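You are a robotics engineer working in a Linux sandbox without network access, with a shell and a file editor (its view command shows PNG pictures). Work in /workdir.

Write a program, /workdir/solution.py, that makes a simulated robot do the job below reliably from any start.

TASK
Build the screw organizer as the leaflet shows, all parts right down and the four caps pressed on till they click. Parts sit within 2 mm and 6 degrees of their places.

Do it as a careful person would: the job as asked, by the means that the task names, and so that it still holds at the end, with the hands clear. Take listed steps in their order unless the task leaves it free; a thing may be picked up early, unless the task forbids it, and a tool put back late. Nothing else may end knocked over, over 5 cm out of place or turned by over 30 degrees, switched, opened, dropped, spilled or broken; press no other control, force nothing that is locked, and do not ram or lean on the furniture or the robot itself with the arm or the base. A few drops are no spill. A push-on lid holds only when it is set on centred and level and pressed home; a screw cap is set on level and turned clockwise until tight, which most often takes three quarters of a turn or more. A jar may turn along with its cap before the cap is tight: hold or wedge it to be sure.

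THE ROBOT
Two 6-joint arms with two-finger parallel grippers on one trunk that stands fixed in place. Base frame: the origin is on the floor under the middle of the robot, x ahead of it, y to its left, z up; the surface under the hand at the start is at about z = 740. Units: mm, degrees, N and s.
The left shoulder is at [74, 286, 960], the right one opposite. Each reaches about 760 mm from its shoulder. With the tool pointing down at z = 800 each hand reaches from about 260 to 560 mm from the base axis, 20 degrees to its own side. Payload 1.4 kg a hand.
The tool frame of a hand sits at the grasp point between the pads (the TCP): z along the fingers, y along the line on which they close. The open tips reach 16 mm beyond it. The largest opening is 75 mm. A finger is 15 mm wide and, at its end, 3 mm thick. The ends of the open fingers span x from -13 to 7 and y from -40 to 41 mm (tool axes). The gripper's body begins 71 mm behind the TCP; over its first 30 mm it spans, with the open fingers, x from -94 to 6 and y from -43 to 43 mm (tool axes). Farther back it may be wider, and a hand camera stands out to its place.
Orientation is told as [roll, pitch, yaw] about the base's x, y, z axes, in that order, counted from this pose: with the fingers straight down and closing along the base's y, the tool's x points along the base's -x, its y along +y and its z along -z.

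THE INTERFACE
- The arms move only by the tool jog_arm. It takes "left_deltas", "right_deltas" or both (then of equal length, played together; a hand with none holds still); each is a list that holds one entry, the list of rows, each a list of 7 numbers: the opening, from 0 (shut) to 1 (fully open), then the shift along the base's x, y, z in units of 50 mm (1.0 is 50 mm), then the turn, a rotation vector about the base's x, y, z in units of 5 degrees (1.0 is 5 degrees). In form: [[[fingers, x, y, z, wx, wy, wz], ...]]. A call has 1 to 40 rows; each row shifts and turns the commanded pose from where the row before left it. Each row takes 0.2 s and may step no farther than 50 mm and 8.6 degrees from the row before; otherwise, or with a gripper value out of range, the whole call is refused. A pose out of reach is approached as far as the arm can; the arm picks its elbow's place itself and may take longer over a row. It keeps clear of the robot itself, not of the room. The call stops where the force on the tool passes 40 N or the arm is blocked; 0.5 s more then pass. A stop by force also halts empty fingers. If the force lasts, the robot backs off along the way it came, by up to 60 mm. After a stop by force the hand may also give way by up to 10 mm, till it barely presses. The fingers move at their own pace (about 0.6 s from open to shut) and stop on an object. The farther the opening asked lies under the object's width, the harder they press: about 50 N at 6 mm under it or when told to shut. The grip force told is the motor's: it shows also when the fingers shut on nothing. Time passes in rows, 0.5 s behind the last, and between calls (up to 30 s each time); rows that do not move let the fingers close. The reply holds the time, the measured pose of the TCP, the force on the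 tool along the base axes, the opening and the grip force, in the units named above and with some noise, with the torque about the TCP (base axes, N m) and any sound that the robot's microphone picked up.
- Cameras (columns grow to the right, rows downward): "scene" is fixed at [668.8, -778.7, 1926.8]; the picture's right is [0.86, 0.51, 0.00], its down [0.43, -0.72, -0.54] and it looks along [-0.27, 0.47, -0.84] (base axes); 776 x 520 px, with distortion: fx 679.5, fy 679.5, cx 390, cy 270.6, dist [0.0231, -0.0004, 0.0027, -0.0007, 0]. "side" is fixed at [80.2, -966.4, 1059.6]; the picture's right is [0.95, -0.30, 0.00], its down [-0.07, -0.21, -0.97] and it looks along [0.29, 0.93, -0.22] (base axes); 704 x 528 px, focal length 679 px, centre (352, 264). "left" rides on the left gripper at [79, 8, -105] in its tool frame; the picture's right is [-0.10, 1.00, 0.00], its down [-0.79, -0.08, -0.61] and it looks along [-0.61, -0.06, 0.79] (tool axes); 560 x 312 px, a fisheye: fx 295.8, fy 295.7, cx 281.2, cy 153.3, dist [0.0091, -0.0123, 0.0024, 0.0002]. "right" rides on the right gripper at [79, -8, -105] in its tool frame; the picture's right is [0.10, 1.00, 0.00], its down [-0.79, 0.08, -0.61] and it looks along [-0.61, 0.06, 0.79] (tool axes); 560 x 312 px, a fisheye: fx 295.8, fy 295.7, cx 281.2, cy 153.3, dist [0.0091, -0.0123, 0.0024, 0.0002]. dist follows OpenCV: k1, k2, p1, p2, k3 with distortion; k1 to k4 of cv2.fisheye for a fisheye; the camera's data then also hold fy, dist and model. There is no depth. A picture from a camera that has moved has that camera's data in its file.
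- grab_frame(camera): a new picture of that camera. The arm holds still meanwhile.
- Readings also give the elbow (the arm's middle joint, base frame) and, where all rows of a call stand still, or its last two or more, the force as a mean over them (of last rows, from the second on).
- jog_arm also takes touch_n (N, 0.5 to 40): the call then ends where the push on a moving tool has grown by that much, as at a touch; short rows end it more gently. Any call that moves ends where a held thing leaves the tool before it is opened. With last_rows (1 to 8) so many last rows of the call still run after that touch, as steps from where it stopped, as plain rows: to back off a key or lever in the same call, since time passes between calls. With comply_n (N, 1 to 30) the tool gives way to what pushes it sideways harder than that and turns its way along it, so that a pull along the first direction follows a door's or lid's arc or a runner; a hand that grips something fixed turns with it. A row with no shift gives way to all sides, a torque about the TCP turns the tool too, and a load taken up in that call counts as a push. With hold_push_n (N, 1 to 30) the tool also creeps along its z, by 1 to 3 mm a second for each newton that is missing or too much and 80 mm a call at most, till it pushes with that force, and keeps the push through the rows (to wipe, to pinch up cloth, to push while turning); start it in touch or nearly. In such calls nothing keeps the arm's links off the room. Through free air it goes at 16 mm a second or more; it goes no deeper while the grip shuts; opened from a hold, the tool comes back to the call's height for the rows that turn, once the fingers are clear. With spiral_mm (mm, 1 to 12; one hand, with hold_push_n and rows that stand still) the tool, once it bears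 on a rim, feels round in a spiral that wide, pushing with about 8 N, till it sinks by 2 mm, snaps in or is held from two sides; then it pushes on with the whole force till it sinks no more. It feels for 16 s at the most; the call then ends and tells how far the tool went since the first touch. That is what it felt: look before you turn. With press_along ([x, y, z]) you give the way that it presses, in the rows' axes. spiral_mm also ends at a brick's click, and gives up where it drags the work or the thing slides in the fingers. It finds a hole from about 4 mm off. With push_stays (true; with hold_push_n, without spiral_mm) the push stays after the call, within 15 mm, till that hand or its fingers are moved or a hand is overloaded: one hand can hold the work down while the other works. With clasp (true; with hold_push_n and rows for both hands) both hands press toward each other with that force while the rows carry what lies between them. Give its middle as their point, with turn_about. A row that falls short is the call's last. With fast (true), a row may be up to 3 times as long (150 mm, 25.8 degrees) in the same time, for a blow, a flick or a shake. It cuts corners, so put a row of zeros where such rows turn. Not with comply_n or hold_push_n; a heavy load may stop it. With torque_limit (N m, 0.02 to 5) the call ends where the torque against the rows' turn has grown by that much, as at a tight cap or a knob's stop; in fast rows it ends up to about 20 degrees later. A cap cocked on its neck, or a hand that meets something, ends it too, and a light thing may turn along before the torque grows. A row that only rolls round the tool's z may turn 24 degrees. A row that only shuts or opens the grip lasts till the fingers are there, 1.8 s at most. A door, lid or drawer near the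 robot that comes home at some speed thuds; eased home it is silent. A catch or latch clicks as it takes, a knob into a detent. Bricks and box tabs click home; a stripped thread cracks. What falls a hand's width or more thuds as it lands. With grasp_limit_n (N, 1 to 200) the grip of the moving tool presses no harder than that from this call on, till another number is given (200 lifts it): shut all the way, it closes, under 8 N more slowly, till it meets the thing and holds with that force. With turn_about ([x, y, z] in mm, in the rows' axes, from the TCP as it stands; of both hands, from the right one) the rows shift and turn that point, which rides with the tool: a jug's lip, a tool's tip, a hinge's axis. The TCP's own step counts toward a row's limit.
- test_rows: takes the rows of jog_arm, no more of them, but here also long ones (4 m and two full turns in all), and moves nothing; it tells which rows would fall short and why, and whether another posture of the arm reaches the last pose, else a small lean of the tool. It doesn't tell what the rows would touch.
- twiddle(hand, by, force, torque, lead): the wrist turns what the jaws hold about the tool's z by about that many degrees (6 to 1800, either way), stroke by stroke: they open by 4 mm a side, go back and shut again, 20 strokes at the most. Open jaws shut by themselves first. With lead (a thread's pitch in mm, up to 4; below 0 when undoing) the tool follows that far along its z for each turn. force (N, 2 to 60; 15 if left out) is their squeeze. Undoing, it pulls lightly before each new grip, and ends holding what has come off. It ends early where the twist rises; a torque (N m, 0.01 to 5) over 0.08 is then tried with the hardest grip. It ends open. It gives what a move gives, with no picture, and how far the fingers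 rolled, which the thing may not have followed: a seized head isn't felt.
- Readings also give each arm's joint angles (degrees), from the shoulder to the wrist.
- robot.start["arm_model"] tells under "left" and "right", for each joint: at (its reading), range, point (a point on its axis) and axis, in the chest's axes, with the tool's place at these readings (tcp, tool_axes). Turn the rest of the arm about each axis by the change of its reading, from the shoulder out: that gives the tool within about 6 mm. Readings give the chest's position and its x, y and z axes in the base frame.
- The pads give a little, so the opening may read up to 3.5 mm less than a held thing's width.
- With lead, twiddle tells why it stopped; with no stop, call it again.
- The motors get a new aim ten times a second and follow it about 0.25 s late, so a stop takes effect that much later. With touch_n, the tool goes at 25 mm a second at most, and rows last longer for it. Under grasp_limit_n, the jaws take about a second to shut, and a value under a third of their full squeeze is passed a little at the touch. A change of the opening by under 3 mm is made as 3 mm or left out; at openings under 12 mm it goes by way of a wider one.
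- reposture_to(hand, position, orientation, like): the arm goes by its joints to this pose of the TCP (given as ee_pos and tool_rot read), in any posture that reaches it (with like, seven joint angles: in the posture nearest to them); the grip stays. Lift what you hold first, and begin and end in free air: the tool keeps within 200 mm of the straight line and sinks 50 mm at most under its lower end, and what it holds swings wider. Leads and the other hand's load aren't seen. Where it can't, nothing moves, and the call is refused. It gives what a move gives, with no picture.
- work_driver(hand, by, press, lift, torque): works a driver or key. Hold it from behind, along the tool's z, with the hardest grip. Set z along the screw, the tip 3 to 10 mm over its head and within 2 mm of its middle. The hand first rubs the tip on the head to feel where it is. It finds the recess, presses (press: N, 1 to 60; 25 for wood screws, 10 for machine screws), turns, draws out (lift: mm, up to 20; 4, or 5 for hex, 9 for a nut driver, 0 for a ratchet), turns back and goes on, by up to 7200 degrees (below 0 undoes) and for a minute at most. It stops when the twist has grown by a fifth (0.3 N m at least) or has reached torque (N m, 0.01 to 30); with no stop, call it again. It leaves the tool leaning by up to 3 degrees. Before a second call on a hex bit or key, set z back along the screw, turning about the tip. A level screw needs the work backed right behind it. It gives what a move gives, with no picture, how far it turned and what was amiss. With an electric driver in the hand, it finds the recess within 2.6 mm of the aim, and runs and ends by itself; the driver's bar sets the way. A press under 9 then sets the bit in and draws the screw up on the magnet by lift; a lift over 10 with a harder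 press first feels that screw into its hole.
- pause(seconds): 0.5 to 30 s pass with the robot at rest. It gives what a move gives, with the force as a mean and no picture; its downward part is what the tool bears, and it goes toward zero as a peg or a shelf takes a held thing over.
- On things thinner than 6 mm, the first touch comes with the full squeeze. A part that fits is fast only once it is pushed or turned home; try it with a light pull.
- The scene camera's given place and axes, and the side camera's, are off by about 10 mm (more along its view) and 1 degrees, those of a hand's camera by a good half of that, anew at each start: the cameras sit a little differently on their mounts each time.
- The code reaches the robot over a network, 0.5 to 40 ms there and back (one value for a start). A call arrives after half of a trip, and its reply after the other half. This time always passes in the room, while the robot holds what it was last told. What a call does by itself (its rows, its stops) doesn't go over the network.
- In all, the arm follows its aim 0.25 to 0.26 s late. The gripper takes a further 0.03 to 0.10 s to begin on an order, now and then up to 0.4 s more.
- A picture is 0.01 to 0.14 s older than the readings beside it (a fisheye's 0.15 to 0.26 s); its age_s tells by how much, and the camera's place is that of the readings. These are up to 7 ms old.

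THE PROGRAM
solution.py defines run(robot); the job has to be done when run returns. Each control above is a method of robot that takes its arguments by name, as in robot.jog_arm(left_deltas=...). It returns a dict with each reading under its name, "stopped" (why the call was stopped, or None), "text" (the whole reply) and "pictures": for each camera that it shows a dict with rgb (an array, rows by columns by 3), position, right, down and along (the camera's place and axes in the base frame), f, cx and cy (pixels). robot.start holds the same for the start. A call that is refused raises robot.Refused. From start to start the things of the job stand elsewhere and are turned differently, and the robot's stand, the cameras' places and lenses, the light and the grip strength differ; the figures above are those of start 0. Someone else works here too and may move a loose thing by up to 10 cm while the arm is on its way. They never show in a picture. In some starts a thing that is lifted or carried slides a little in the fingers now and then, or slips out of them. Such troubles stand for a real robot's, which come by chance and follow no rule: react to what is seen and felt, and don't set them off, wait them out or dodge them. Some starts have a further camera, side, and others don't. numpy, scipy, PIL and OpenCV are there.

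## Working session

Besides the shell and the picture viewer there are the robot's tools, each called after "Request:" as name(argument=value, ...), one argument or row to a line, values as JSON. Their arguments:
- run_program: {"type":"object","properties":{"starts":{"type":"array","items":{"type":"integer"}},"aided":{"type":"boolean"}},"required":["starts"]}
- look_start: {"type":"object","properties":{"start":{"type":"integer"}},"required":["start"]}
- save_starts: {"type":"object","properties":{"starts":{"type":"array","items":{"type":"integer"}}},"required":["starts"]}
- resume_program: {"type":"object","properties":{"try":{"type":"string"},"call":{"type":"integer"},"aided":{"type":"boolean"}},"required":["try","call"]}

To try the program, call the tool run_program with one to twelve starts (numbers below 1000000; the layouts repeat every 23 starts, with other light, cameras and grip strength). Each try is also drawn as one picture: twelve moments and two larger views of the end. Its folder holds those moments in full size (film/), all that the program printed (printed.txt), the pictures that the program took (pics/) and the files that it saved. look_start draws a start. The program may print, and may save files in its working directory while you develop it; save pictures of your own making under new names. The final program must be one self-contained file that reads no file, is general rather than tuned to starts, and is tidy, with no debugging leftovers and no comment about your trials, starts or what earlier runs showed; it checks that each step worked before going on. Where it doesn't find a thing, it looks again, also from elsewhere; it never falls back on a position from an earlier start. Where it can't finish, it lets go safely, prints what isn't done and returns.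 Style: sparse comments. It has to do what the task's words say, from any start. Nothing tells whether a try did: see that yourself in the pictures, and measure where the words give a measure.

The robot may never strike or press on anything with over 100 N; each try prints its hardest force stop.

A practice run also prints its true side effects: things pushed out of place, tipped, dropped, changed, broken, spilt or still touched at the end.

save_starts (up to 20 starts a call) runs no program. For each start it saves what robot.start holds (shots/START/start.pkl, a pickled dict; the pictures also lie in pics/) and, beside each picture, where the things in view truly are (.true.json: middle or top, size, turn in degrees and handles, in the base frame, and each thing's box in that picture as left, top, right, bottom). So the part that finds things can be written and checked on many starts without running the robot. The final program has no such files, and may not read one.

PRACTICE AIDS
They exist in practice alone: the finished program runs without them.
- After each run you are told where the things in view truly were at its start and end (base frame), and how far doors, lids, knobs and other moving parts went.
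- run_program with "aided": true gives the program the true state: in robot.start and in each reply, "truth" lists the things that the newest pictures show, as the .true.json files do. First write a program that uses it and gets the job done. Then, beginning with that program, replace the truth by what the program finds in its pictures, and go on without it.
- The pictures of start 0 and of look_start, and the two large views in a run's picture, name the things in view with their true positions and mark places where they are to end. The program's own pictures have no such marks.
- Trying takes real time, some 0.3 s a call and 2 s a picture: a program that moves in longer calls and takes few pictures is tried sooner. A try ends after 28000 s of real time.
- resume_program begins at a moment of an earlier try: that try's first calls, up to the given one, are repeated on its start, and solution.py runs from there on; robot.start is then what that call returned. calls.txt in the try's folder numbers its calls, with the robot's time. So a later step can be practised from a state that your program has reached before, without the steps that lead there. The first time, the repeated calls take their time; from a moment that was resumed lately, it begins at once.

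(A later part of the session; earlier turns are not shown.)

```bash
cd /workdir && cat src/d_arm.py
```

```text
# ---------------------------------------------------------------- arm kinematics

SHOULDER, UPPER, FORE, KINK, WRIST = 20.0, 264.0, 252.2, 13.76 * DEG, 74.0
TCP_IN_WRIST = np.array([44.0, 0, 166.2])
TABLE_HEIGHT = 740


class Chain:
    """Six joints: swing, shoulder, elbow, wrist pitch, wrist lean and tool roll (radians, robot's base frame)."""

    def __init__(self, model, chest, side):
        self.root = np.array([*np.add(model['point'][0], chest)[:2], model['point'][1][2] + chest[2]])
        self.sign, self.zero = np.array([side, 1, 1, 1, side, side]), np.array([0, 0, 0, 0, 90, 0])
        ends = (np.delete(np.array(model['range']), 2, 0).T - self.zero) * self.sign * DEG
        self.low, self.high = ends.min(0), ends.max(0)
        self.low[4], self.high[4] = -84 * DEG, 84 * DEG

    def links(self, q, stretch=np.zeros(6)):
        """Frames of the upper arm, the forearm, the wrist and the tool."""
        a, b, c, d, e, f = np.moveaxis(np.asarray(q) / DEG, -1, 0)
        upper = pose(self.root) @ turn(Z, a) @ shift(X, SHOULDER + stretch[..., 0]) @ turn(Y, b)
        fore = upper @ shift(Z, UPPER + stretch[..., 1]) @ turn(Y, c - KINK / DEG)
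        wrist = fore @ shift(Z, FORE + stretch[..., 2]) @ turn(Y, d + KINK / DEG) @ pose(WRIST * Z + stretch[..., 3:])
        return upper, fore, wrist, wrist @ turn(X, e) @ turn(Z, f) @ pose(TCP_IN_WRIST)

    def tool(self, q):
        return self.links(q)[3]

    def solve(self, T):
        R = T[..., :3, :3]
        w = T[..., :3, 3] - R @ TCP_IN_WRIST - self.root
        swing = np.arctan2(w[..., 1], w[..., 0])
        c, s = np.cos(swing)[..., None], np.sin(swing)[..., None]
        out, across, up = c * R[..., 0, :] + s * R[..., 1, :], c * R[..., 1, :] - s * R[..., 0, :], R[..., 2, :]
        pitch = np.arctan2(out[..., 2], up[..., 2]) % (2 * np.pi)
        r, z = norm(w[..., :2]) - SHOULDER - WRIST * np.sin(pitch), w[..., 2] - WRIST * np.cos(pitch)
        bend = np.arccos(np.clip((r * r + z * z - UPPER ** 2 - FORE ** 2) / (2 * UPPER * FORE), -1, 1))
        shoulder = np.arctan2(r, z) - np.arctan2(FORE * np.sin(bend), UPPER + FORE * np.cos(bend))
        return np.stack([swing, shoulder, bend + KINK, pitch - shoulder - bend - KINK,
                         -np.arcsin(np.clip(across[..., 2], -1, 1)), np.arctan2(across[..., 0], across[..., 1])], -1)

    def room(self, q):
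        """Degrees left to the nearest joint limit or to a nearly straight elbow."""
        return np.minimum(np.minimum(q - self.low, self.high - q).min(-1), (q[..., 2] - KINK - 10 * DEG) / 2) / DEG

    @staticmethod
    def load(q):
        """About what gravity puts on each joint, in N m."""
        pitch = q[..., 1:4].sum(-1)
        wrist = np.sin(pitch) * (1.05 + 0.71 * np.cos(q[..., 4]))
        elbow = wrist + 5.7 * np.sin(q[..., 1] + q[..., 2] - KINK)
        none = np.zeros_like(pitch)
        return np.stack([none, elbow + 9.45 * np.sin(q[..., 1]), elbow, wrist, 0.71 * np.sin(q[..., 4]) * np.cos(pitch), none], -1)


def read_pose(reply, hand):
    T = pose(reply[hand + '_ee_pos'])
    T[:3, :3] = Rotation.from_euler('xyz', reply[hand + '_tool_rot'], degrees=True).as_matrix() * [-1, 1, -1]
    return T


class Calibration:
    """A Kalman filter for all that sets the true arm off from its readings, fed by its own camera.

    The rows of x: the stand, joint zeros, sag, play taken up by gravity, link lengths, the camera's mount,
    and joint errors that hold only near the present posture.
    """

    def __init__(self, chain, mount):
        self.chain, self.nominal_mount = chain, mount
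        self.kit = pose([450, 0, TABLE_HEIGHT])
        lengths, angles = np.ones(6), np.full(6, DEG)
        both = np.r_[lengths[:3], angles[:3]]
        self.x = np.array([both * [0, 0, 0, 0, -.6, 0], 0 * angles, angles * [0, .055, .025, .08, .02, 0],
                           angles * [0, 0, 0, .16, .14, 0], 0 * lengths, 0 * both, 0 * angles])
        self.sd = np.array([both * [20, 20, 3, .4, .6, 1.2], angles * [.01, .7, .7, 2.2, 2.2, 2.6],
                            angles * [0, .03, .03, .08, .06, 0], angles * [0, 0, 0, .08, .08, 0], lengths,
                            both * [6, 6, 7, .6, .6, .7], angles * [.04, .03, .03, .08, .1, .06]])
        self.P = np.diag(self.sd.ravel() ** 2)

    def _offsets(self, q, x):
        load = self.chain.load(q)
        return x[..., 1, :] + x[..., 2, :] * load + x[..., 3, :] * np.tanh(5 * load) + x[..., 6, :]

    def _stand(self, x):
        root = pose(self.chain.root)
        return inv(self.kit) @ nudge(root, x[..., 0, :]) @ inv(root)

    def links(self, q, x=None):
        x = self.x if x is None else x
        stand = self._stand(x)
        return [stand @ T for T in self.chain.links(q + self._offsets(q, x), x[..., 4, :])]

    def tool(self, q):
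        return self.links(q)[3]

    def mount(self, x=None):
        return nudge(self.nominal_mount, (self.x if x is None else x)[..., 5, :])

    def rough(self, T):
        """Joint angles for tool poses, good to a millimetre or two."""
        q = self.chain.solve(inv(self._stand(self.x)) @ T)
        return q - self._offsets(q, self.x)

    def solve(self, T):
        aim, q = T, self.rough(T)
        for _ in range(3):
            aim = nudge(aim, gap(T, self.tool(q)))
            q = self.rough(aim)
        return q

    def predict(self, measure):
        """A pose as a function of the state: its value, covariance and Jacobian."""
        steps = np.maximum(self.sd.ravel(), 1e-6) * 1e-3
        poses = measure(self.x + np.vstack([0 * steps, np.diag(steps)]).reshape(-1, *self.x.shape))
        J = (gap(poses[1:], poses[0]) / steps[:, None]).T
        cov = J @ self.P @ J.T
        return poses[0], cov + np.diag(np.diag(cov)) * 0.05 ** 2 + spread(0.12, 0.02), J

    def update(self, T, cov, J, fit):
        pull = np.linalg.inv(cov)
        gain = self.P @ J.T @ pull
        self.x = self.x + (gain @ gap(fit.T, T)).reshape(self.x.shape)
        self.P = self.P - gain @ (cov - fit.cov) @ gain.T
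        self.P = (self.P + self.P.T) / 2

    def drift(self, travel):
        keep = np.ones_like(self.x)
        keep[6] = 0.9 * np.exp(-abs(travel) / (8 * DEG))
        self.x = self.x * keep
        keep = keep.ravel()
        self.P = self.P * np.outer(keep, keep) + np.diag((1 - keep ** 2 + 0.002 ** 2) * self.sd.ravel() ** 2)


# ---------------------------------------------------------------- driving one arm

PLAY = np.array([.18, .07, .035, .05, .1, .08]) * DEG
FRICTION = np.array([.34, .18, .9, .75, .75, .7]) * DEG
FRICTION_PER_LOAD = np.array([0, .115, 0, 0, 0, 0]) * DEG
BIAS = np.array([0, -.17, -.14, 0, 0, 0]) * DEG
BIAS_PER_LOAD = np.array([0, 0, 0, 0, -.5, 0]) * DEG
LAG = np.array([.06, .06, .06, .18, .14, .14])
PULSE_YIELD = np.array([.4, .55, .55, .5, .55, .5])
PULSE_SCATTER = np.array([.1, .22, .22, .07, .06, .06]) * DEG
STIFFNESS = np.array([80, 80, 80, 10, 10, 10])
SHOULDER_JOINT = np.eye(6)[1]
ROW_S, ROW_MM, ROW_DEG = 0.2, 48, 8.3


class Arm:
    """Joint-space control through jog_arm.

    read is what the motors tell, q the links' angles behind the play, and aim what was commanded. To move a
    joint, its aim is set past its friction; at rest the aim lies where friction holds the joint fast.
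    """

    def __init__(self, robot, hand):
        start = robot.start
        self.robot, self.hand, self.side = robot, hand, 1 if hand == 'left' else -1
        self.chain = Chain(start['arm_model'][hand], start['chest position'], -self.side)
        self.lens = View(start['pictures'][hand])
        self.model = Calibration(self.chain, inv(read_pose(start, hand)) @ self.lens.told)
        self.read = self._motors(start)
        self.q, self.aim = self.read.copy(), self.read.copy()
        self.bias, self.friction = BIAS.copy(), FRICTION.copy()
        self.opening = self.asked = min(start[hand + '_opening'], FULL_OPEN)
        self.part = self.grip = self.width = self.other = None
        self.sounds, self.aim_known = '', True

    @property
    def tool(self):
        return self.model.tool(self.q)

    @property
    def gape(self):
        return max(self.opening, self.asked)

    def bodies(self, q=None):
        links = self.model.links(self.q if q is None else q)
        return gripper(links[3], self.opening, FINGER_SEEN) + [Body(s, T) for s, T in zip(LINKS, links)]

    def points(self, q, opening):
        """Points on the fingers, on the rest of the hand with the wrist, and on the arm, at postures q."""
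        upper, fore, wrist, tool = self.model.links(q)
        return (move(tool, finger_points(opening)),
                np.concatenate([move(tool, PALM.skin(12)), move(wrist, LINKS[2].skin(24))], -2),
                np.concatenate([move(upper, LINKS[0].skin(36)), move(fore, LINKS[1].skin(36))], -2))

    def _motors(self, reply):
        """The motors' angles that agree best with the rounded pose and joint readings."""
        T = read_pose(reply, self.hand)
        q = self.chain.solve(T)
        joints = (np.delete(reply[self.hand + '_joint angles'], 2) - self.chain.zero) * self.chain.sign * DEG
        J = slopes(lambda q: gap(self.chain.tool(q), T) / np.repeat([1, DEG], 3), q) * DEG
        return q + np.linalg.solve(J.T @ J + np.eye(6), np.clip(joints - q, -0.3 * DEG, 0.3 * DEG))

    def take(self, read, path=()):
        """Takes a new reading, reached by way of the given motor angles."""
        before = self.q
        for row in [*path, read]:
            self.q = np.clip(self.q, row - PLAY, row + PLAY)
        self.read = read
        if len(path):
            self.model.drift(self.q - before)
        if self.part is not None:
            self.part.T = self.tool @ self.grip

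    def _lead(self, q, way):
        """How far the aim lies from the motors' angles q while they move that way, or rest (way 0)."""
        load = self.chain.load(q)
        return self.bias + BIAS_PER_LOAD * load + way * (self.friction + FRICTION_PER_LOAD * abs(load))

    def _learn(self, missing, way, rate):
        missing = np.clip(missing, -0.6 * DEG, 0.6 * DEG) * rate
        self.bias = np.clip(self.bias + 0.7 * missing, BIAS - DEG, BIAS + DEG)
        self.friction = np.clip(self.friction + 0.3 * missing * way, 0.65 * FRICTION - 0.1 * DEG, FRICTION + 0.4 * DEG)

    def send(self, aims, **options):
        """Commands a list of joint aims, one to a row, splitting rows that are too long. Gives the new reading."""
        rows, last = [], self.aim
        for aim in np.clip(aims, self.chain.low + 0.01, self.chain.high - 0.01):
            mm, degrees = apart(self.chain.tool(aim), self.chain.tool(last))
            n = int(max(mm / ROW_MM, degrees / ROW_DEG)) + 1
            rows += list(last + np.outer(np.arange(1, n + 1) / n, aim - last))
            last = aim
        self.sounds = ''
        for k in range(0, len(rows), 40):
            poses = self.chain.tool(np.array([self.aim] + rows[k:k + 40]))
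            steps = gap(poses[1:], poses[:-1]) / np.repeat([50, 5 * DEG], 3)
            deltas = [[[float(self.asked / FULL_OPEN), *step] for step in steps.tolist()]]
            reply = self.robot.jog_arm(**{self.hand + '_deltas': deltas}, **options)
            self.aim = rows[k:k + 40][-1]
            self.sounds += reply['text']
            for arm in (self, self.other):
                arm.opening = reply[arm.hand + '_opening']
            self.other.take(self.other._motors(reply))
            self.force = np.array(reply.get(self.hand + '_mean force', reply[self.hand + '_ft_force']))
            extra = [l for l in reply['text'].split('\n') if not l.startswith(('left_', 'right_', 'chest', 'time_s')) and 'joints allow' not in l]
            if extra: note('TEXT', self.hand, extra)
            if reply['stopped'] or 'short by' in reply['text']:
                self.aim, self.aim_known = self._motors(reply), False
                self.take(self.aim, [self.aim])
                raise Trouble(f'the {self.hand} arm was stopped: {reply["stopped"] or "out of reach"}')
        return self._motors(reply)

    def regain(self):
        """After a stop, the robot's aim is not the one that was sent; in free air it is set anew."""
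        T = self.chain.tool(self.read)
        angles = Rotation.from_matrix(T[:3, :3] * [-1, 1, -1]).as_euler('xyz', degrees=True)
        try:
            reply = self.robot.reposture_to(hand=self.hand, position=T[:3, 3].tolist(), orientation=angles.tolist())
        except self.robot.Refused:
            return
        self.aim, self.aim_known, self.bias = self.read, True, BIAS.copy()
        self.take(self._motors(reply))

    def follow(self, path, free=True, **options):
        """Moves the links along joint angles, one to a row. Unless free, the tool may meet something."""
        path = np.where(abs(np.asarray(path) - self.q).max(0) < 0.1 * DEG, self.q, path)
        steps = np.diff(np.vstack([self.q, path]), axis=0)
        ways = np.array(list(itertools.accumulate(np.sign(steps.round(7)), lambda old, new: np.where(new, new, old))))
        motors = np.where(ways, path + ways * PLAY, self.read)
        aims = motors + self._lead(path, ways) + LAG / ROW_S * np.vstack([steps[1:] + steps[:-1], 0 * steps[:1]]) / 2
        far = (abs(motors - self.read).max(0) > 0.6 * DEG) & free
        read = self.send([*aims, aims[-1], aims[-1]] + [motors[-1] + self._lead(path[-1], 0)] * free, **options)
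        self._learn(far * (motors[-1] - read), ways[-1], 0.45)
        self.take(read, np.where(far, motors + read - motors[-1], read))

    def travel(self, waypoints, **options):
        """A smooth move through joint waypoints."""
        dense = interpolate([self.q, *waypoints], 1.0)
        tool = self.chain.tool(dense)
        mm, degrees = apart(tool[1:], tool[:-1])
        rows = np.r_[0, np.cumsum(np.max([mm / 40, degrees / 7.5, abs(np.diff(dense, axis=0)).max(1) / (9 * DEG)], 0))]
        self.follow(resample(dense, rows, ease(int(rows[-1] + 2.5)) * rows[-1]), **options)

    def line(self, T, speed=50, free=True):
        """A straight move of the tool to the pose T."""
        d = gap(T, self.tool)
        n = int(max(norm(d[:3]) / speed, norm(d[3:]) / DEG / 15) / ROW_S + 2.5)
        self.follow(self.model.solve(nudge(self.tool, np.outer(ease(n), d))), free)

    def pulse(self, step):
        """A small step of some joints, by a short push past their friction."""
        way, before = np.sign(step), self.read
        wanted = np.where(way, self.q + step + way * PLAY - before, 0)
        push = before + self._lead(before, way) + wanted / PULSE_YIELD
        read = self.send([push, push, before + wanted + self._lead(before, 0)])
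        stuck = (read - before) * way < 0.03 * DEG
        self._learn(abs(way) * (wanted + before - read) / PULSE_YIELD + stuck * way * 0.15 * DEG, way, 0.55)
        self.take(read, [read])

    def trim(self, errors, tries=8):
        """Small steps of as few joints as will do, until all errors(tool pose) are under 1."""
        for _ in range(tries):
            error = errors(self.tool)
            if abs(error).max() < 1:
                return True
            A, options = slopes(lambda q: errors(self.model.tool(q)), self.q), []
            for use in grid(*[(0, 1)] * 6)[1:]:
                step = -np.linalg.solve((A * use).T @ (A * use) + np.eye(6) / DEG ** 2, (A * use).T @ error)
                scatter = norm(A.T) * use * (PULSE_SCATTER + 0.2 * abs(step))
                options.append((norm(A @ step + error) ** 2 + scatter @ scatter, step))
            step = min(options, key=lambda option: option[0])[1]
            if abs(step).max() > 0.9 * DEG:
                self.follow(self.q + np.outer(ease(3), step))
            else:
                self.pulse(step)
            note('   trim', error, step / DEG)
        return abs(errors(self.tool)).max() < 1

    def reach(self, T, speed=50):
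        """A straight move that ends within about a millimetre and a degree."""
        self.line(T, speed)
        self.trim(lambda tool: gap(tool, T) / np.repeat([0.9, DEG], 3), 4)

    def dip(self, angle, free):
        """Lowers or raises the tool by the shoulder alone, while friction holds all other joints still."""
        self.follow(self.q + np.outer(ease(5), angle * SHOULDER_JOINT), free)

    def press(self, force, point, rows=3):
        """Pushes with a force through a point, by setting the aim as far off as the joints' springs need."""
        local = move(inv(self.tool), point)
        give = slopes(lambda q: move(self.model.tool(q), local[None])[:, 0], self.q).T @ force / 1000 / STIFFNESS
        aim = self.read + give + self._lead(self.read, np.clip(give / (0.5 * DEG), -1, 1))
        self.take(self.send([*(self.aim + np.outer(np.arange(1, rows + 1) / rows, aim - self.aim)), aim, aim]))

    def rest(self, rows=1):
        aim = self.read + self._lead(self.read, 0)
        self.take(self.send(self.aim + np.outer(np.arange(1, rows + 1) / rows, aim - self.aim)))

    def set_fingers(self, opening, **options):
        self.asked = float(np.clip(opening, 0, FULL_OPEN))
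        self.take(self.send([self.aim] * 2, **options))


def slopes(function, q):
    values = function(q + np.vstack([np.zeros(6), np.eye(6) * 1e-4]))
    return (values[1:] - values[0]).T / 1e-4


def ease(n):
    """Fractions of a move at the ends of n rows, slow at the start and slower at the end."""
    speed = np.minimum(np.minimum((np.arange(n) + 1) / 2, (np.arange(n, 0, -1) - 0.4) / 2.6), 1)
    return np.cumsum(speed) / speed.sum()


def resample(path, marks, at):
    return np.stack([np.interp(at, marks, column) for column in np.transpose(path)], 1)


def interpolate(waypoints, degrees):
    lengths = abs(np.diff(waypoints, axis=0)).max(1) / DEG + 1e-6
    marks = np.r_[0, np.cumsum(lengths)]
    return resample(waypoints, marks, np.union1d(np.arange(0, marks[-1], degrees), marks))
```

```bash
cd /workdir && cat src/e_scene.py src/f_find.py
```

```text
# ---------------------------------------------------------------- what is where

def match_kit(view, bodies, yaws, reach):
    """Slides a drawing of the kit over the picture as laid onto the table. Gives the score and the kit's offset."""
    step, weights, start = 5, np.array([3, 2, 0.6]), view.T
    sizes = np.array([135, 435])
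    best = -1, np.eye(4)
    for yaw in yaws:
        view.T = turn(Z, -yaw) @ start
        xs, ys = (np.arange(-n, n + 1, step) for n in sizes)
        material = Hits(bodies, view.eye, unit(grid(xs, ys, [20]) - view.eye)).material
        drawing = np.float32(LIT[np.where(material == UNKNOWN, TABLE, material)] * weights).reshape(len(xs), -1, 3)
        xs, ys = (np.arange(-n, n + 1, step) for n in sizes + reach)
        pixels = view.project(grid(xs, ys, [20]))
        seen = view.shows(pixels) & (Hits(view.blockers, view.eye, unit(grid(xs, ys, [20]) - view.eye)).body < 0)
        laid = np.clip(view.tint(pixels), -1.2, 1.2) * weights
        laid, seen = np.float32(laid * seen[:, None]).reshape(len(xs), -1, 3), np.float32(seen).reshape(len(xs), -1)

        def total(a, b):
            return cv2.matchTemplate(a, np.ascontiguousarray(b), cv2.TM_CCORR)

        ones = np.ones(drawing.shape[:2], np.float32)
        n = total(seen, ones) + 1
        a = np.stack([total(np.ascontiguousarray(laid[..., c]), ones) for c in range(3)], -1)
        b = np.stack([total(seen, drawing[..., c]) for c in range(3)], -1)
        score = (total(laid, drawing) - (a * b).sum(-1) / n) / np.sqrt(
            (total((laid ** 2).sum(-1), ones) - (a * a).sum(-1) / n + 50)
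            * (total(seen, (drawing ** 2).sum(-1)) - (b * b).sum(-1) / n + 50))
        i, j = np.unravel_index(score.argmax(), score.shape)
        if score[i, j] > best[0]:
            best = score[i, j], turn(Z, yaw) @ pose([i * step - reach, j * step - reach, 0])
    view.T = start
    return best


class Trouble(Exception):
    """A step did not work."""


class Scene:
    """The arms, the parts and the cameras, all placed in the kit's frame."""

    def __init__(self, robot):
        self.robot = robot
        self.arms = [Arm(robot, hand) for hand in ('left', 'right')]
        self.arms[0].other, self.arms[1].other = self.arms[::-1]
        self.parts = [Part(kind, T) for kind in ORDER for T in kind.stock or [None] * len(kind.sites)]
        self.mounts, self.placings = {}, {}

    @property
    def kit(self):
        return self.arms[0].model.kit

    def bodies(self, *but):
        return KIT + [p for p in self.parts if p.T is not None and p not in but]

    def _landmarks(self):
        """What a camera is placed by, and what may hide it."""
        loose = [p for p in self.parts if p.T is not None and (p.fails or not p.kind.stock or p.held) and p.site is None]
        return self.bodies(*loose), loose

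    def _grab(self, name):
        view = View(self.robot.grab_frame(camera=name)['pictures'][name])
        view.name = name
        return view

    def _put(self, view, T):
        view.T = T
        view.blockers = self.arms[0].bodies() + self.arms[1].bodies()

    def find_kit(self):
        """Finds the kit in the fixed cameras' pictures, and those cameras by the kit."""
        marks, _ = self._landmarks()
        for name in ('scene', 'side'):
            if name not in self.robot.start['pictures'] or name in self.mounts:
                continue
            view = self._grab(name)
            self._put(view, inv(self.kit) @ view.told)
            score, offset = match_kit(view, marks, range(-30, 31, 5), 80 if self.mounts else 350)
            view.T = inv(offset) @ view.T
            view.tune(marks)
            L = lever(np.zeros(3), view.eye)
            cov = L @ spread(6, (1, 1, 2.5)) @ L.T + spread((10, 10, 15), 0.05)
            if fit_camera(view, view.T, cov, marks, [], (14, 6, 3, 2), 600).quality > 0.42 and score > 0.4:
                if not self.mounts:
                    self.arms[0].model.kit = self.arms[1].model.kit = self.kit @ offset
                self.mounts[name] = view.T
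        return bool(self.mounts)

    def shoot(self, *cameras):
        """New pictures from hands or named fixed cameras, each with its camera placed."""
        views = [self._grab(getattr(camera, 'hand', camera)) for camera in cameras]
        for camera, view in zip(cameras, views):
            if isinstance(camera, Arm):
                self._place(camera, view)
            else:
                self._put(view, self.mounts[camera])
                view.tune(self.bodies())
        return views

    def _place(self, arm, view):
        model, (marks, loose) = arm.model, self._landmarks()
        read, T, view.cov = self.placings.get(arm, (np.inf, None, None))
        if abs(arm.read - read).max() < 0.01 * DEG:
            self._put(view, T)
            view.tune(marks + loose)
            return
        view.T = arm.tool @ model.mount()
        if arm.part is None:
            self._fit_fingers(arm, view)
        T, cov, J = model.predict(lambda x: model.links(arm.q, x)[3] @ model.mount(x))
        self._put(view, T)
        view.tune(marks + loose)
        doubt = view.doubt(cov)
        starts = [(T, doubt)]
        if doubt > 10:
            starts += [(inv(match_kit(view, marks, range(-6, 7, 3), 60)[1]) @ T, 8), (T, doubt / 2)]
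        view.fit = max((fit_camera(view, T, cov, marks, loose, *stages_for(pixels), start) for start, pixels in starts),
                       key=lambda fit: fit.score)
        view.placed = view.fit.quality > 0.45 and view.fit.count > 20 * min(doubt, 10)
        if view.placed:
            view.T, view.cov = view.fit.T, view.fit.cov
            model.update(T, cov, J, view.fit)
            note('    cam', arm.hand, gap(view.T, T) / np.repeat([1, DEG], 3), 'q %.2f n %d' % (view.fit.quality, view.fit.count))
            self.placings[arm] = arm.read, view.T, view.cov
            arm.take(arm.read)
            view.tune(marks + loose)
        else:
            note('    cam LOST', arm.hand, 'q %.2f n %d' % (view.fit.quality, view.fit.count))
            view.T, view.cov = T, cov

    def _fit_fingers(self, arm, view):
        """Refines the camera's place on the hand by the fingers' outline."""
        T, cov, J = arm.model.predict(lambda x: view.T @ inv(arm.model.mount(x)))
        doubt = np.sqrt(np.trace(cov[:3, :3])) * 1.5
        if doubt > 0.6 and abs(arm.opening - arm.asked) < 2:
            cov = cov + spread(0.5, 0.3)
            fit = fit_bodies(lambda T: gripper(T, min(arm.asked, 74.4), FINGER_SEEN)[:2], T, cov, [view], self.bodies(),
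                             *stages_for(doubt + 1))
            if fit.quality > 0.5:
                arm.model.update(T, cov, J, fit)


# ---------------------------------------------------------------- finding loose parts

class Evidence:
    """How much each spot of some pictures speaks for a material where the known bodies show none of it."""

    def __init__(self, views, bodies, material):
        self.views, self.maps = views, []
        trust = np.array([2, 2, 2, 0.4, 0.4, 0.5, 1.2])
        trust[material] = 0
        for view in views:
            xs, ys = (np.arange(0.5, n, 2) for n in view.size)
            pixels = grid(ys, xs)[:, ::-1]
            hits, odds = view.hits(bodies, pixels), view.odds(pixels)
            wanted, expected = odds[:, material], odds[np.arange(len(odds)), hits.material]
            ratio = np.clip(np.log((wanted + 0.01) / (0.85 * expected + 0.15 * (1 - wanted) + 0.01)), -2, 2)
            ratio, depth, most = (np.float32(a).reshape(len(ys), -1) for a in (ratio, hits.depth, trust[hits.material]))
            self.maps.append((np.minimum(ratio, cv2.erode(most, np.ones((3, 3)))), cv2.erode(depth, np.ones((2, 2)))))

    def _read(self, k, points):
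        view, (ratio, depth) = self.views[k], self.maps[k]
        pixels = view.project(points)
        to = view.eye - points
        seen = view.shows(pixels) & (sample(depth, pixels / 2 - 0.25) > norm(to) - 5)
        return sample(ratio, pixels / 2 - 0.25) * seen, seen, to

    def at(self, points):
        """The mean over the pictures that show each point, less where they are few."""
        values, seen, _ = zip(*(self._read(k, points) for k in range(len(self.views))))
        return np.sum(values, 0) / (np.sum(seen, 0) + 1)

    def over(self, solid, poses, count=120):
        """The sum over the solid's outline at each pose, in square centimetres."""
        points, areas = solid.patches(count)
        points, areas = move(poses, points), areas @ np.swapaxes(poses[:, :3, :3], 1, 2)
        total = np.zeros(len(poses))
        for k, view in enumerate(self.views):
            if view.shows(view.project(poses[:1, :3, 3]), -40)[0]:
                value, _, to = self._read(k, points)
                total += (value * np.maximum((areas * unit(to)).sum(-1), 0)).sum(1) * (1 if view.fisheye else 0.5)
        return total / 100 + 2 * np.minimum(lowest(solid, poses) + 1, 0)


def climb(score, poses, mm, degrees, rounds=9, keep=12, brood=14):
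    """Random local search from the best of some poses."""
    values = score(poses)
    for size in np.geomspace(1, 0.15, rounds):
        best = np.argsort(-values)[:keep]
        steps = RANDOM.normal(size=(len(best) * brood, 6)) * np.repeat([mm, degrees * DEG], 3) * size
        young = nudge(np.repeat(poses[best], brood, 0), steps * (RANDOM.random(steps.shape) < 0.6))
        poses, values = np.concatenate([poses[best], young]), np.r_[values[best], score(young)]
    return poses[values.argmax()], values.max()


def lowest(solid, T):
    return move(T, solid.corners)[..., 2].min(-1)


def guesses(kind, spot, reach, n=900):
    """Poses in which a part may rest near a spot: on one of its sides, or leaning any way."""
    sides = np.concatenate([turn(X, (0, 0, 90, 180, 270)), turn(Y, (90, 270))])
    poses = turn(Z, RANDOM.uniform(0, 360, n)) @ sides[RANDOM.integers(len(sides), size=n)]
    poses[::3] = pose(w=RANDOM.normal(size=(n, 3))[::3] * 0.5) @ poses[::3]
    poses[:, 2, 3] = RANDOM.choice([0, 0, MAT_Z, MAT_Z, 18, BASE_Z], n) - lowest(kind.solid, poses)
    poses[:, :2, 3] = spot[:2] + RANDOM.normal(size=(n, 2)) * reach
    return poses


def look_alikes(kind, T):
    """The poses that give a part nearly the same outline."""
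    flips = [np.eye(4)] + [shift(Z, 2 * c[2]) @ turn(X, 180) for c in (kind.solid.adds[0].corners.mean(0), np.zeros(3))]
    if kind is POST:
        return T @ products(np.array(flips + [shift(Z, 8)]), turn(Z, (0, 90, 180, 270)))
    return T @ np.array(flips[:2])


def seeing(views, kind, T, count=6):
    """The pictures that show most of a part."""
    def gain(view):
        pixels = view.project(move(T, kind.solid.patches(30)[0]))
        return (view.shows(pixels) & (view.hits([], pixels).body < 0)).sum() * view.f[0] / norm(T[:3, 3] - view.eye)

    gains = np.array([gain(view) for view in views])
    return [views[k] for k in np.argsort(-gains)[:count] if gains[k] > 0.15 * gains.max()] or views[:1]


def levelled(T, degrees):
    """The pose with its most upright axis set upright, if that takes less than so many degrees."""
    k = abs(T[2, :3]).argmax()
    w = np.cross(T[:3, k] * np.sign(T[2, k]), Z)
    return nudge(T, np.r_[0, 0, 0, w]) if norm(w) < degrees * DEG else None


def fit_resting(kind, T, views, others, mm, degrees):
    """Fits a part that lies still, and takes it as level where it nearly is."""
    near = min(norm(T[:3, 3] - view.eye) / view.f[0] for view in views)
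    fit = fit_part(kind.solid, T, spread(mm, degrees), views, others, *stages_for(mm / near))
    level = levelled(fit.T, 25 if kind is CAP else 4)
    if level is not None:
        flat = fit_part(kind.solid, level, spread(1.2, (0.2, 0.2, 2)), views, others, (5, 3, 2.5))
        if flat.score > fit.score - 0.04 * fit.count:
            return flat
    return fit


def identify(kind, T, views, others, room, mm=1.5, degrees=5):
    """The best fit among the look-alikes of a pose; its lead is by how much it beats any that lies otherwise."""
    views, fits = seeing(views, kind, T), []
    for U in look_alikes(kind, T):
        U = shift(Z, max(-lowest(kind.solid, U), 0)) @ U
        fit = fit_resting(kind, U, views, others, mm, degrees)
        floating = room.above(move(fit.T, kind.solid.skin(4)), 2)
        fit.score -= 0.02 * fit.count * np.clip(max(floating, -lowest(kind.solid, fit.T)) - 2, 0, 8)
        fit.score -= 0.1 * fit.count * (kind is CAP and fit.T[2, 2] < 0)
        fits.append(fit)
    best = max(fits, key=lambda fit: fit.score)
    rivals = [fit.score for fit in fits if apart(fit.T @ kind.twins, best.T)[1].min() > 40]
    best.lead = best.score - max(rivals, default=-np.inf)
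    return best


def search(scene, views, missing, room):
    """Looks all over the table for parts of one material; gives those it finds their poses."""
    xs, ys = np.arange(-230, 290, 4), np.arange(-470, 471, 4)
    spots = grid(xs, ys, (5, 17, 30, 50))
    evidence = Evidence(views, scene.bodies(), missing[0].kind.material)
    heat = cv2.GaussianBlur(evidence.at(spots).reshape(len(xs), len(ys), -1), (0, 0), 1.3).ravel()
    for _ in range(len(missing) + 6):
        missing, k = [part for part in missing if part.T is None], heat.argmax()
        if not missing or heat[k] < 0.35:
            return
        found = {}
        for kind in ORDER:
            if any(part.kind is kind for part in missing):
                found[kind] = max((climb(lambda poses: evidence.over(kind.solid, poses),
                                         guesses(kind, spots[k], kind.solid.radius / 3), 4, 12) for _ in range(2)),
                                  key=lambda option: option[1])
        kind = max(found, key=lambda kind: found[kind][1])
        T, value = found[kind]
        heat[norm(spots[:, :2] - spots[k, :2]) < 15] = 0
        if value < 4:
            continue
        fit = identify(kind, T, views, scene.bodies(), room)
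        note(kind.name, spots[k], 'v', np.array([f[1] for f in found.values()]), 'q %.2f n %d lead %.0f' % (fit.quality, fit.count, fit.lead))
        if fit.quality > 0.35:
            next(part for part in missing if part.kind is kind).settle(fit, views)
            heat[kind.solid.holds(move(inv(fit.T), spots), 14)] = 0
```

```bash
cd /workdir && cat src/g_room.py src/h_plan.py
```

```text
# ---------------------------------------------------------------- moving without touching anything

class Room:
    """The height of all that stands on and round the table, on a millimetre grid, widened by several margins."""

    HALF = np.array([420, 600])

    def __init__(self, bodies, kit):
        self.kit = kit
        x, y = np.ogrid[-self.HALF[0]:self.HALF[0] + 1, -self.HALF[1]:self.HALF[1] + 1]
        beam = kit[0, 0] * x + kit[0, 1] * y + kit[0, 3] < 180
        leaflet = np.clip((x - 172) * 2, 0, 250) * (abs(y) < 250)
        height = np.float32(functools.reduce(np.maximum, [
            155 * beam, leaflet, 2000 * (x > 395), 165 * (y > 475), 70 * (y < -440)]))
        for body in bodies:
            for piece in body.solid.adds:
                corners = move(body.T, piece.corners)
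                cells = np.clip(np.round(corners[:, :2] + self.HALF), 0, 2 * self.HALF).astype(np.int32)
                low, high = cells.min(0), cells.max(0) + 1
                patch = np.zeros(high - low, np.float32)
                cv2.fillConvexPoly(patch, cv2.convexHull((cells - low)[:, ::-1].copy()), float(corners[:, 2].max()))
                area = height[low[0]:high[0], low[1]:high[1]]
                np.maximum(area, patch, out=area)
        self.maps = {r: cv2.dilate(height, cv2.getStructuringElement(cv2.MORPH_ELLIPSE if r < 6 else cv2.MORPH_RECT,
                                                                     (2 * r + 1,) * 2)) for r in (2, 5, 9, 18)}

    def above(self, points, margin):
        """How far the lowest of each set of points lies above what is within a margin of it."""
        cells = np.clip(points[..., :2] + self.HALF + 0.5, 0, 2 * self.HALF).astype(np.int32)
        return (points[..., 2] - self.maps[margin][cells[..., 0], cells[..., 1]]).min(-1)


class Mover:
    """Routes and viewpoints for the arms."""

    def __init__(self, scene):
        self.scene, self.rooms = scene, {}

    def room(self, *but):
        bodies = [b for b in self.scene.bodies(*but) if not getattr(b, 'held', False)]
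        key = np.round([b.T for b in bodies] + [self.scene.kit], 1).tobytes()
        if key not in self.rooms:
            self.rooms = {**dict(list(self.rooms.items())[-2:]), key: Room(bodies, self.scene.kit)}
        return self.rooms[key]

    @staticmethod
    def cloud(arm, q):
        """Points on the fingers with what they hold, on the hand and on the arm."""
        fingers, hand, limbs = arm.points(q, arm.gape)
        if arm.part is not None:
            fingers = np.concatenate([fingers, move(arm.model.tool(q) @ arm.grip, arm.part.solid.skin(8))], -2)
        return fingers, hand, limbs

    def spare(self, arm, q, others=None):
        """Millimetres to spare beyond the margins for free travel, at each posture. others: the other arm's points."""
        fingers, hand, limbs = self.cloud(arm, q)
        room = self.room()
        near = np.concatenate([fingers[:, ::3], hand], 1)
        spare = np.min([room.above(fingers, 9) - 10, room.above(hand, 18) - 12, room.above(limbs, 18) - 15,
                        move(self.scene.kit, near)[..., 0].min(1) - 130], 0)
        if others is None:
            others = np.vstack(self.cloud(arm.other, arm.other.q))
        ok = spare > -20
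        spare[ok] = np.minimum(spare[ok], distance(np.concatenate([near, limbs], 1)[ok], others) - 32)
        return spare

    def route(self, arm, goal):
        """Joint waypoints to a posture, or None."""
        def raised(q, mm):
            return arm.model.rough(shift(Z, mm) @ arm.model.tool(q))

        def length(way):
            return norm(np.diff([arm.q, *way], axis=0) * [2, 2, 2, 1, 1, 0.6]).sum()

        ends = np.minimum(self.spare(arm, np.array([arm.q, goal])), 0)
        ups = [[[]] + [[raised(q, mm)] for mm in (50, 110)] for q in (arm.q, goal)]
        middles = [[]] + [[np.r_[swing, parked(arm)[1:4], q[4:] * k]] for q in (arm.q, goal) for k in (0, 1)
                          for swing in (arm.q[0], goal[0], parked(arm)[0])]
        ways = [a + m + b + [goal] for a in ups[0] for b in ups[1] for m in middles]
        ways.sort(key=length)
        wild = (arm.q + goal) / 2 + RANDOM.normal(size=(80, 6)) * 30 * DEG
        ways += sorted([ups[0][1] * (k % 2) + [q] + ups[1][1] * (k % 2) + [goal] for k, q in enumerate(wild)], key=length)
        for way in ways:
            if len(way) > 1 and arm.chain.room(np.array(way[:-1])).min() < 2:
                continue
            path = interpolate([arm.q, *way], 1.5)
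            gone = [np.r_[0, np.cumsum(abs(np.diff(p, axis=0)).max(1))] / DEG for p in (path, path[::-1])]
            least = np.minimum(np.where(gone[0] < 12, ends[0], 0), np.where(gone[1][::-1] < 12, ends[1], 0)) - 1.5
            if all((self.spare(arm, path[k::4]) > least[k::4]).all() for k in (1, 3, 0, 2) if k < len(path)):
                return way

    def go(self, arm, goal):
        """Travels to a posture; the other arm makes way if it has to."""
        self.make_way(arm, goal[None])
        if not self.try_go(arm, goal):
            self.park(arm.other)
            if not self.try_go(arm, goal):
                raise Trouble(f'no free way for the {arm.hand} arm')

    def try_go(self, arm, goal):
        if abs(goal - arm.q).max() < 0.3 * DEG:
            return True
        way = self.route(arm, goal)
        if way is not None:
            arm.travel(way)
        return way is not None

    def park(self, arm):
        if abs(arm.q - parked(arm)).max() > 5 * DEG and not self.try_go(arm, parked(arm)):
            raise Trouble(f'no free way back for the {arm.hand} arm')

    def make_way(self, arm, q):
        """Parks the other arm if it is too near to some postures."""
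        if distance(np.concatenate(self.cloud(arm, q), 1), np.vstack(self.cloud(arm.other, arm.other.q))).min() < 32:
            self.park(arm.other)

    def clear(self, arm, T, way, least=15):
        """The nearest tool pose along a way from T from which the arm may travel freely."""
        poses = shift(way, np.arange(least, least + 100, 5)) @ T
        q = arm.model.rough(poses)
        count = max(np.cumprod(arm.chain.room(q) > 1).sum(), 1)
        return poses[np.minimum(self.spare(arm, q[:count], np.full((1, 3), 1e4)), 2).argmax()]

    def come(self, arm, T, way, least=15):
        """Travels to where a straight move to the tool pose T can begin."""
        start = self.clear(arm, T, way, least)
        self.make_way(arm, arm.model.rough(nudge(T, np.outer(np.linspace(0, 1, 5), gap(start, T)))))
        self.go(arm, arm.model.solve(start))

    def approach(self, arm, T):
        """Travels to a tool pose close to the other hand, the last of the way along the fingers."""
        backs = T @ shift(Z, -np.arange(0, 100, 10))
        q = arm.model.rough(backs)
        count = max(np.cumprod(arm.chain.room(q) > 1).sum(), 1)
        k = np.minimum(self.spare(arm, q[:count]), 2).argmax()
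        if not self.try_go(arm, arm.model.solve(backs[k])):
            raise Trouble('no free way to the other hand')
        if k:
            arm.line(T)

    def leave(self, arm, way, least=15):
        arm.line(self.clear(arm, arm.tool, way, least), 60)

    def vantages(self, arm, target, distances, elevations, cost, count, others=None):
        """Free postures from which the hand's camera looks at a point, cheapest first, with the camera's poses."""
        n = 6000
        up, around = RANDOM.uniform(*elevations, n) * DEG, RANDOM.uniform(0, 2 * np.pi, n)
        back = np.stack([np.cos(up) * np.cos(around), np.cos(up) * np.sin(around), np.sin(up)], 1)
        cameras = frame(RANDOM.normal(size=(n, 3)) - Z * 2 * np.cos(up)[:, None], -back,
                        target + back * RANDOM.uniform(*distances, (n, 1))) @ turn(X, -9)
        q = arm.model.rough(cameras @ inv(arm.model.mount()))
        ok = arm.chain.room(q) > 6
        q, cameras = q[ok], cameras[ok]
        order = np.argsort(cost(q, cameras) + norm(q - arm.q) * 0.15)
        found = []
        for k in range(0, min(len(order), 600), 40):
            found += list(order[k:k + 40][self.spare(arm, q[order[k:k + 40]], others) > 3])
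            if len(found) >= count:
                break
        return q[found[:count]], cameras[found[:count]]


def distance(sets, others):
    """The least distance of each set of points from some others, up to 60 mm."""
    near = ((sets > others.min(0) - 60) & (sets < others.max(0) + 60)).all(-1)
    gaps = np.full(near.shape, 60.0)
    if near.any():
        gaps[near] = np.minimum(cKDTree(others).query(sets[near], distance_upper_bound=60)[0], 60)
    return gaps.min(-1)


def parked(arm):
    return np.array([arm.side * 22, 0, 92, 72, 0, 0]) * DEG


# ---------------------------------------------------------------- choosing grasps

NEVER = 1000.0
SPREAD, TIP = 16, 16
HANDOVER_COST, BACK_OFF, EARLY = 7, 50, 42

Hold = collections.namedtuple('Hold', 'arm G width')


def opened(width, lean=0):
    return np.minimum(width + SPREAD + 1.6 * abs(lean), FULL_OPEN)


def leaned(kind, T, degrees):
    """A standing panel's pose, leaning over its lower edge."""
    foot = shift(Z, kind.solid.low[2] * np.sign(T[2, 2]))
    return T @ foot @ turn(X, degrees) @ inv(foot)


def hand_costs(arm, tools, openings, room, lift):
    """What it costs an arm to come to each tool pose from above and to leave it by a lift."""
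    cost = np.full(len(tools), NEVER)
    i = np.flatnonzero((abs(tools[:, 2, 1]) < 0.42) & (tools[:, 2, 2] < 0.05) & (tools[:, 2, 3] > 5))
    if not len(i):
        return cost
    q, raised = arm.model.rough(tools[i]), arm.model.rough(shift(Z, lift) @ tools[i])
    free = np.minimum(arm.chain.room(q), arm.chain.room(raised))
    usable = np.flatnonzero((free > 2) & (abs(q - raised).max(1) < 60 * DEG))
    for k in (usable[n:n + 300] for n in range(0, len(usable), 300)):
        fingers, hand, limbs = arm.points(q[k], openings[i[k]])
        tight, loose = room.above(fingers, 2), room.above(fingers, 5)
        body = np.min([room.above(hand, 5), room.above(limbs, 18) - 10], 0)
        price = (8 / free[k] + 1.5 * np.exp(-np.maximum(tight, 0) / 2) + 0.6 * np.exp(-np.maximum(loose, 0) / 3)
                 + 2 * np.exp(-np.maximum(body, 0) / 5) + np.exp(-np.maximum(room.above(hand, 18), 0) / 10)
                 + 0.8 * (1 + tools[i[k], 2, 2]) + 12 * tools[i[k], 2, 1] ** 2)
        cost[i[k]] = np.where((tight > 0.5) & (body > 3), price, NEVER)
    return cost


class Reach:
    """What each grasp costs one arm with the part at T, or in whichever stance suits that grasp best.

    A stance is a height and a lean, for panels that the arm does not get to otherwise.
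    """

    def __init__(self, arm, kind, T, room, top, stances, G, widths):
        costs, poses, least = [], [], NEVER
        for height, lean in stances:
            extra = 0.7 * abs(lean) + 3 * (height > 0)
            poses.append(leaned(kind, shift(Z, height) @ T, lean) @ kind.twins)
            costs.append(np.full((len(kind.twins), len(G)), NEVER))
            if extra < least - 0.5:
                costs[-1].flat = extra + hand_costs(arm, products(poses[-1], G), np.tile(opened(widths, lean), len(kind.twins)),
                                                    room, top - height)
                least = min(least, costs[-1].min() + 1)
        best = np.concatenate(costs).argmin(0)
        self.cost, self.poses = np.concatenate(costs).min(0), np.concatenate(poses)[best]
        self.stances, self.twins = np.array(stances)[best // len(kind.twins)], kind.twins[best % len(kind.twins)]


def leans(height, *degrees):
    return [(height, s * d) for d in degrees for s in SIGNS[not d:]]


def hand_points(width, step):
    """Points on a hand whose fingers are anywhere between holding a width and letting it go."""
    return np.vstack([FINGER[s].skin(step) + s * w / 2 * Y for s in SIGNS for w in (width, opened(width))]
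                     + [PALM.skin(3 * step)])


def room_for_both(A, B, a_widths, b_widths):
    """Millimetres between two hands that hold one part by the grasps A and B, as either comes and goes."""
    gaps, between = np.full(len(A), 12.0), inv(A) @ B
    for a, b in set(zip(a_widths, b_widths)):
        tree, i = cKDTree(hand_points(a, 2.5)), np.flatnonzero((a_widths == a) & (b_widths == b))
        for step, own, other in [(16, 0, 0), (5, 0, 0)] + [(7, *pair) for d in (12, 28) for pair in ((0, d), (d, 0))]:
            i = i[gaps[i] > 2]
            points = move(shift(Z, own) @ between[i] @ shift(Z, -other), hand_points(b, step))
            gaps[i] = np.minimum(gaps[i], tree.query(points, distance_upper_bound=12)[0].min(1, initial=12))
    return gaps


class Planner:
    """Which part goes to which site, by which hands and grasps."""

    def __init__(self, scene, mover):
        self.scene, self.mover = scene, mover

    def picks(self, part, room):
        standing = part.kind.stock and abs(part.T[2, 2]) > 0.9
        stances = leans(0, 0, 3, 6, 8, 10, 12, 14) if standing else leans(0, 0)
        return {arm: Reach(arm, part.kind, part.T, room, 20, stances, *part.kind.grasps[:2]) for arm in self.scene.arms}

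    @staticmethod
    def place(arm, kind, site, room, *grasps):
        stances = leans(0, 0, 2, 4) if kind.stock else leans(0, 0)
        if kind in WALLS:
            stances += leans(EARLY, 0, 3, 5, 7, 9)
        return Reach(arm, kind, site, room, kind.rims[0] + 8, stances, *(grasps or kind.grasps[:2]))

    def places(self, kind, site, room):
        return {arm: self.place(arm, kind, site, room) for arm in self.scene.arms}

    @staticmethod
    def _estimate(kind, picks, places):
        weak = kind.grasps[2]
        direct = min((picks[arm].cost + places[arm].cost + weak).min() for arm in picks)
        relayed = min((picks[a].cost + weak).min() + (places[b].cost + weak).min() + HANDOVER_COST * (1 + (a is b))
                      for a in picks for b in places)
        return min(direct, relayed, 100.0)

    def jobs(self, kind, parts, sites):
        """Pairs of part and site, the one to do first at the front."""
        now, bare = [self.picks(part, self.mover.room(part)) for part in parts], self.mover.room(*parts)
        later = [picks if cheapest(picks) < 6 else self.picks(part, bare) for part, picks in zip(parts, now)]
        places = [self.places(kind, site, bare) for site in sites]
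        cost, waiting = (np.array([[self._estimate(kind, a, b) for b in places] for a in picks]) for picks in (later, now))
        cost += 0.2 * RANDOM.random(cost.shape)
        pairs = sorted(zip(*linear_sum_assignment(cost)),
                       key=lambda p: waiting[p] - cost[p] + 3 * parts[p[0]].fails - np.sign(sites[p[1]][0, 3]))
        note('costs', kind.name, cost.round(1).tolist(), np.array(pairs).tolist())
        return [(parts[i], sites[j]) for i, j in pairs]

    def holds(self, part, site):
        """The holds by which a part gets to a site, one after the other, with its pose for the first."""
        kind, room = part.kind, self.mover.room(part)
        G, widths, weak = kind.grasps
        picks, places, options = None if part.held else self.picks(part, room), self.places(kind, site, room), []
        for arm in self.scene.arms:
            if arm.part is part:
                start = inv(squared(arm.grip, arm.planned))[None], np.array([arm.width]), np.zeros(1), part.T[None]
                direct = self.place(arm, kind, site, room, *start[:2]).cost - 5
            elif part.held:
                continue
            else:
                start = G, widths, picks[arm].cost + weak + 0.5 * part.fails * RANDOM.random(len(G)), picks[arm].poses
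                direct = start[2] + places[arm].cost
            k = direct.argmin()
            options.append((direct[k], [Hold(arm, start[0][k], start[1][k])], start[3][k]))
            for arms in ([arm, arm.other], [arm, arm.other, arm]):
                least = start[2].min() + (places[arms[-1]].cost + weak).min() + HANDOVER_COST * (len(arms) - 1)
                if least < min(min(option[0] for option in options), NEVER / 2):
                    options += self._relay(kind, arms, start, places[arms[-1]].cost)
        cost, holds, T = min(options, key=lambda option: option[0])
        if cost > NEVER / 2:
            raise Trouble(f'no grasp takes the {kind.name} to its place')
        note('holds', kind.name, '%.1f' % cost, [(h.arm.hand, h.G[:3, 3].round().tolist(), h.G[:3, 2].round(2).tolist()) for h in holds])
        return holds, T

    def _relay(self, kind, arms, start, end_costs, n=2500):
        def draw(G, widths, costs):
            odds = np.exp(-(costs - costs.min()) / 1.5)
            k = RANDOM.choice(len(G), n, p=odds / odds.sum())
            return k, G[k], widths[k], costs[k]

        G, widths, weak = kind.grasps
        first, *stages = [draw(*start[:3])] + [draw(G, widths, weak)] * (len(arms) - 2) + [draw(G, widths, weak + end_costs)]
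        grasps = [first[1]] + [kind.twins[RANDOM.integers(len(kind.twins), size=n)] @ stage[1] for stage in stages]
        _, _, widths, costs = zip(first, *stages)
        cost = sum(costs) + HANDOVER_COST * len(stages)
        for k in range(len(stages)):
            i = np.flatnonzero(cost < NEVER)
            gaps = room_for_both(grasps[k][i], grasps[k + 1][i], widths[k][i], widths[k + 1][i])
            cost[i] += np.where(gaps > 3, 8 / gaps.clip(1), NEVER)
        for i in np.argsort(cost)[:40]:
            holds = [Hold(arm, G[i], width[i]) for arm, G, width in zip(arms, grasps, widths)]
            if cost[i] < NEVER and all(self.meetings(kind, *pair, 1) for pair in zip(holds, holds[1:])):
                return [(cost[i], holds, start[3][first[0][i]])]
        return []

    def meetings(self, kind, giver, taker, count, n=4000):
        """Poses in the air in which one hand can pass a part to the other, the best first."""
        spots = move(inv(self.scene.kit), RANDOM.uniform((300, -130, 870), (500, 130, 1080), (n, 3)))
        T = pose(spots, Rotation.from_quat(RANDOM.normal(size=(n, 4))).as_rotvec())
        ends = [(hold, back) for back in (0, BACK_OFF) for hold in (giver, taker)]
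        for hold, back in ends:
            T = T[hold.arm.chain.room(hold.arm.model.rough(T @ hold.G @ shift(Z, -back))) > 5]
            if not len(T):
                return []
        q = [hold.arm.model.rough(T @ hold.G @ shift(Z, -back)) for hold, back in ends]
        free = np.min([hold.arm.chain.room(angles) for (hold, _), angles in zip(ends, q)], 0)
        cost = 15 / free + T[:, 2, 3] / 150 + sum((T @ hold.G @ hold.arm.model.mount())[:, 2, 2] for hold in (giver, taker))
        found, room = [], self.mover.room()
        for k in np.argsort(cost)[:40]:
            clouds = [hold.arm.points(angles[k], opened(hold.width)) for (hold, _), angles in zip(ends, q)]
            points = np.vstack([np.vstack(cloud) for cloud in clouds] + [move(T[k], kind.solid.skin(8))])
            if (room.above(points, 18) > 20 and move(self.scene.kit, np.vstack([c[1] for c in clouds]))[:, 0].min() > 135
                    and min(distance(clouds[a][2][None], np.vstack(clouds[1 - a]))[0] for a in (0, 1)) > 35
                    and distance(clouds[0][1][None], clouds[1][1])[0] > 20):
                found.append(T[k])
                if len(found) == count:
                    break
        return found

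    def poke(self, part, spot, depth):
        """An arm and a tool pose that set the shut fingertips on a spot on top of a part, which may sink by a depth."""
        ways = unit(grid(*[np.linspace(-0.9, 0.9, 13)] * 2, [-1]))
        tools = products(frame(Y, ways, spot - (TIP - 1) * ways), turn(Z, np.arange(0, 360, 30)))
        across = abs(tools[:, :3, 1] @ part.T[:3, 1]) * bool(part.kind.stock)
        options = []
        for arm in self.scene.arms:
            cost = hand_costs(arm, shift(Z, -depth) @ tools, np.zeros(len(tools)), self.mover.room(part), depth + 20)
            cost += 2 * across + 6 * (1 + tools[:, 2, 2])
            options.append((cost.min(), arm, tools[cost.argmin()]))
        cost, arm, tool = min(options, key=lambda option: option[0])
        if cost > NEVER / 2:
            raise Trouble(f'no finger gets to the top of the {part.kind.name}')
        return arm, tool


def cheapest(reaches):
    return min(reach.cost.min() for reach in reaches.values())
```

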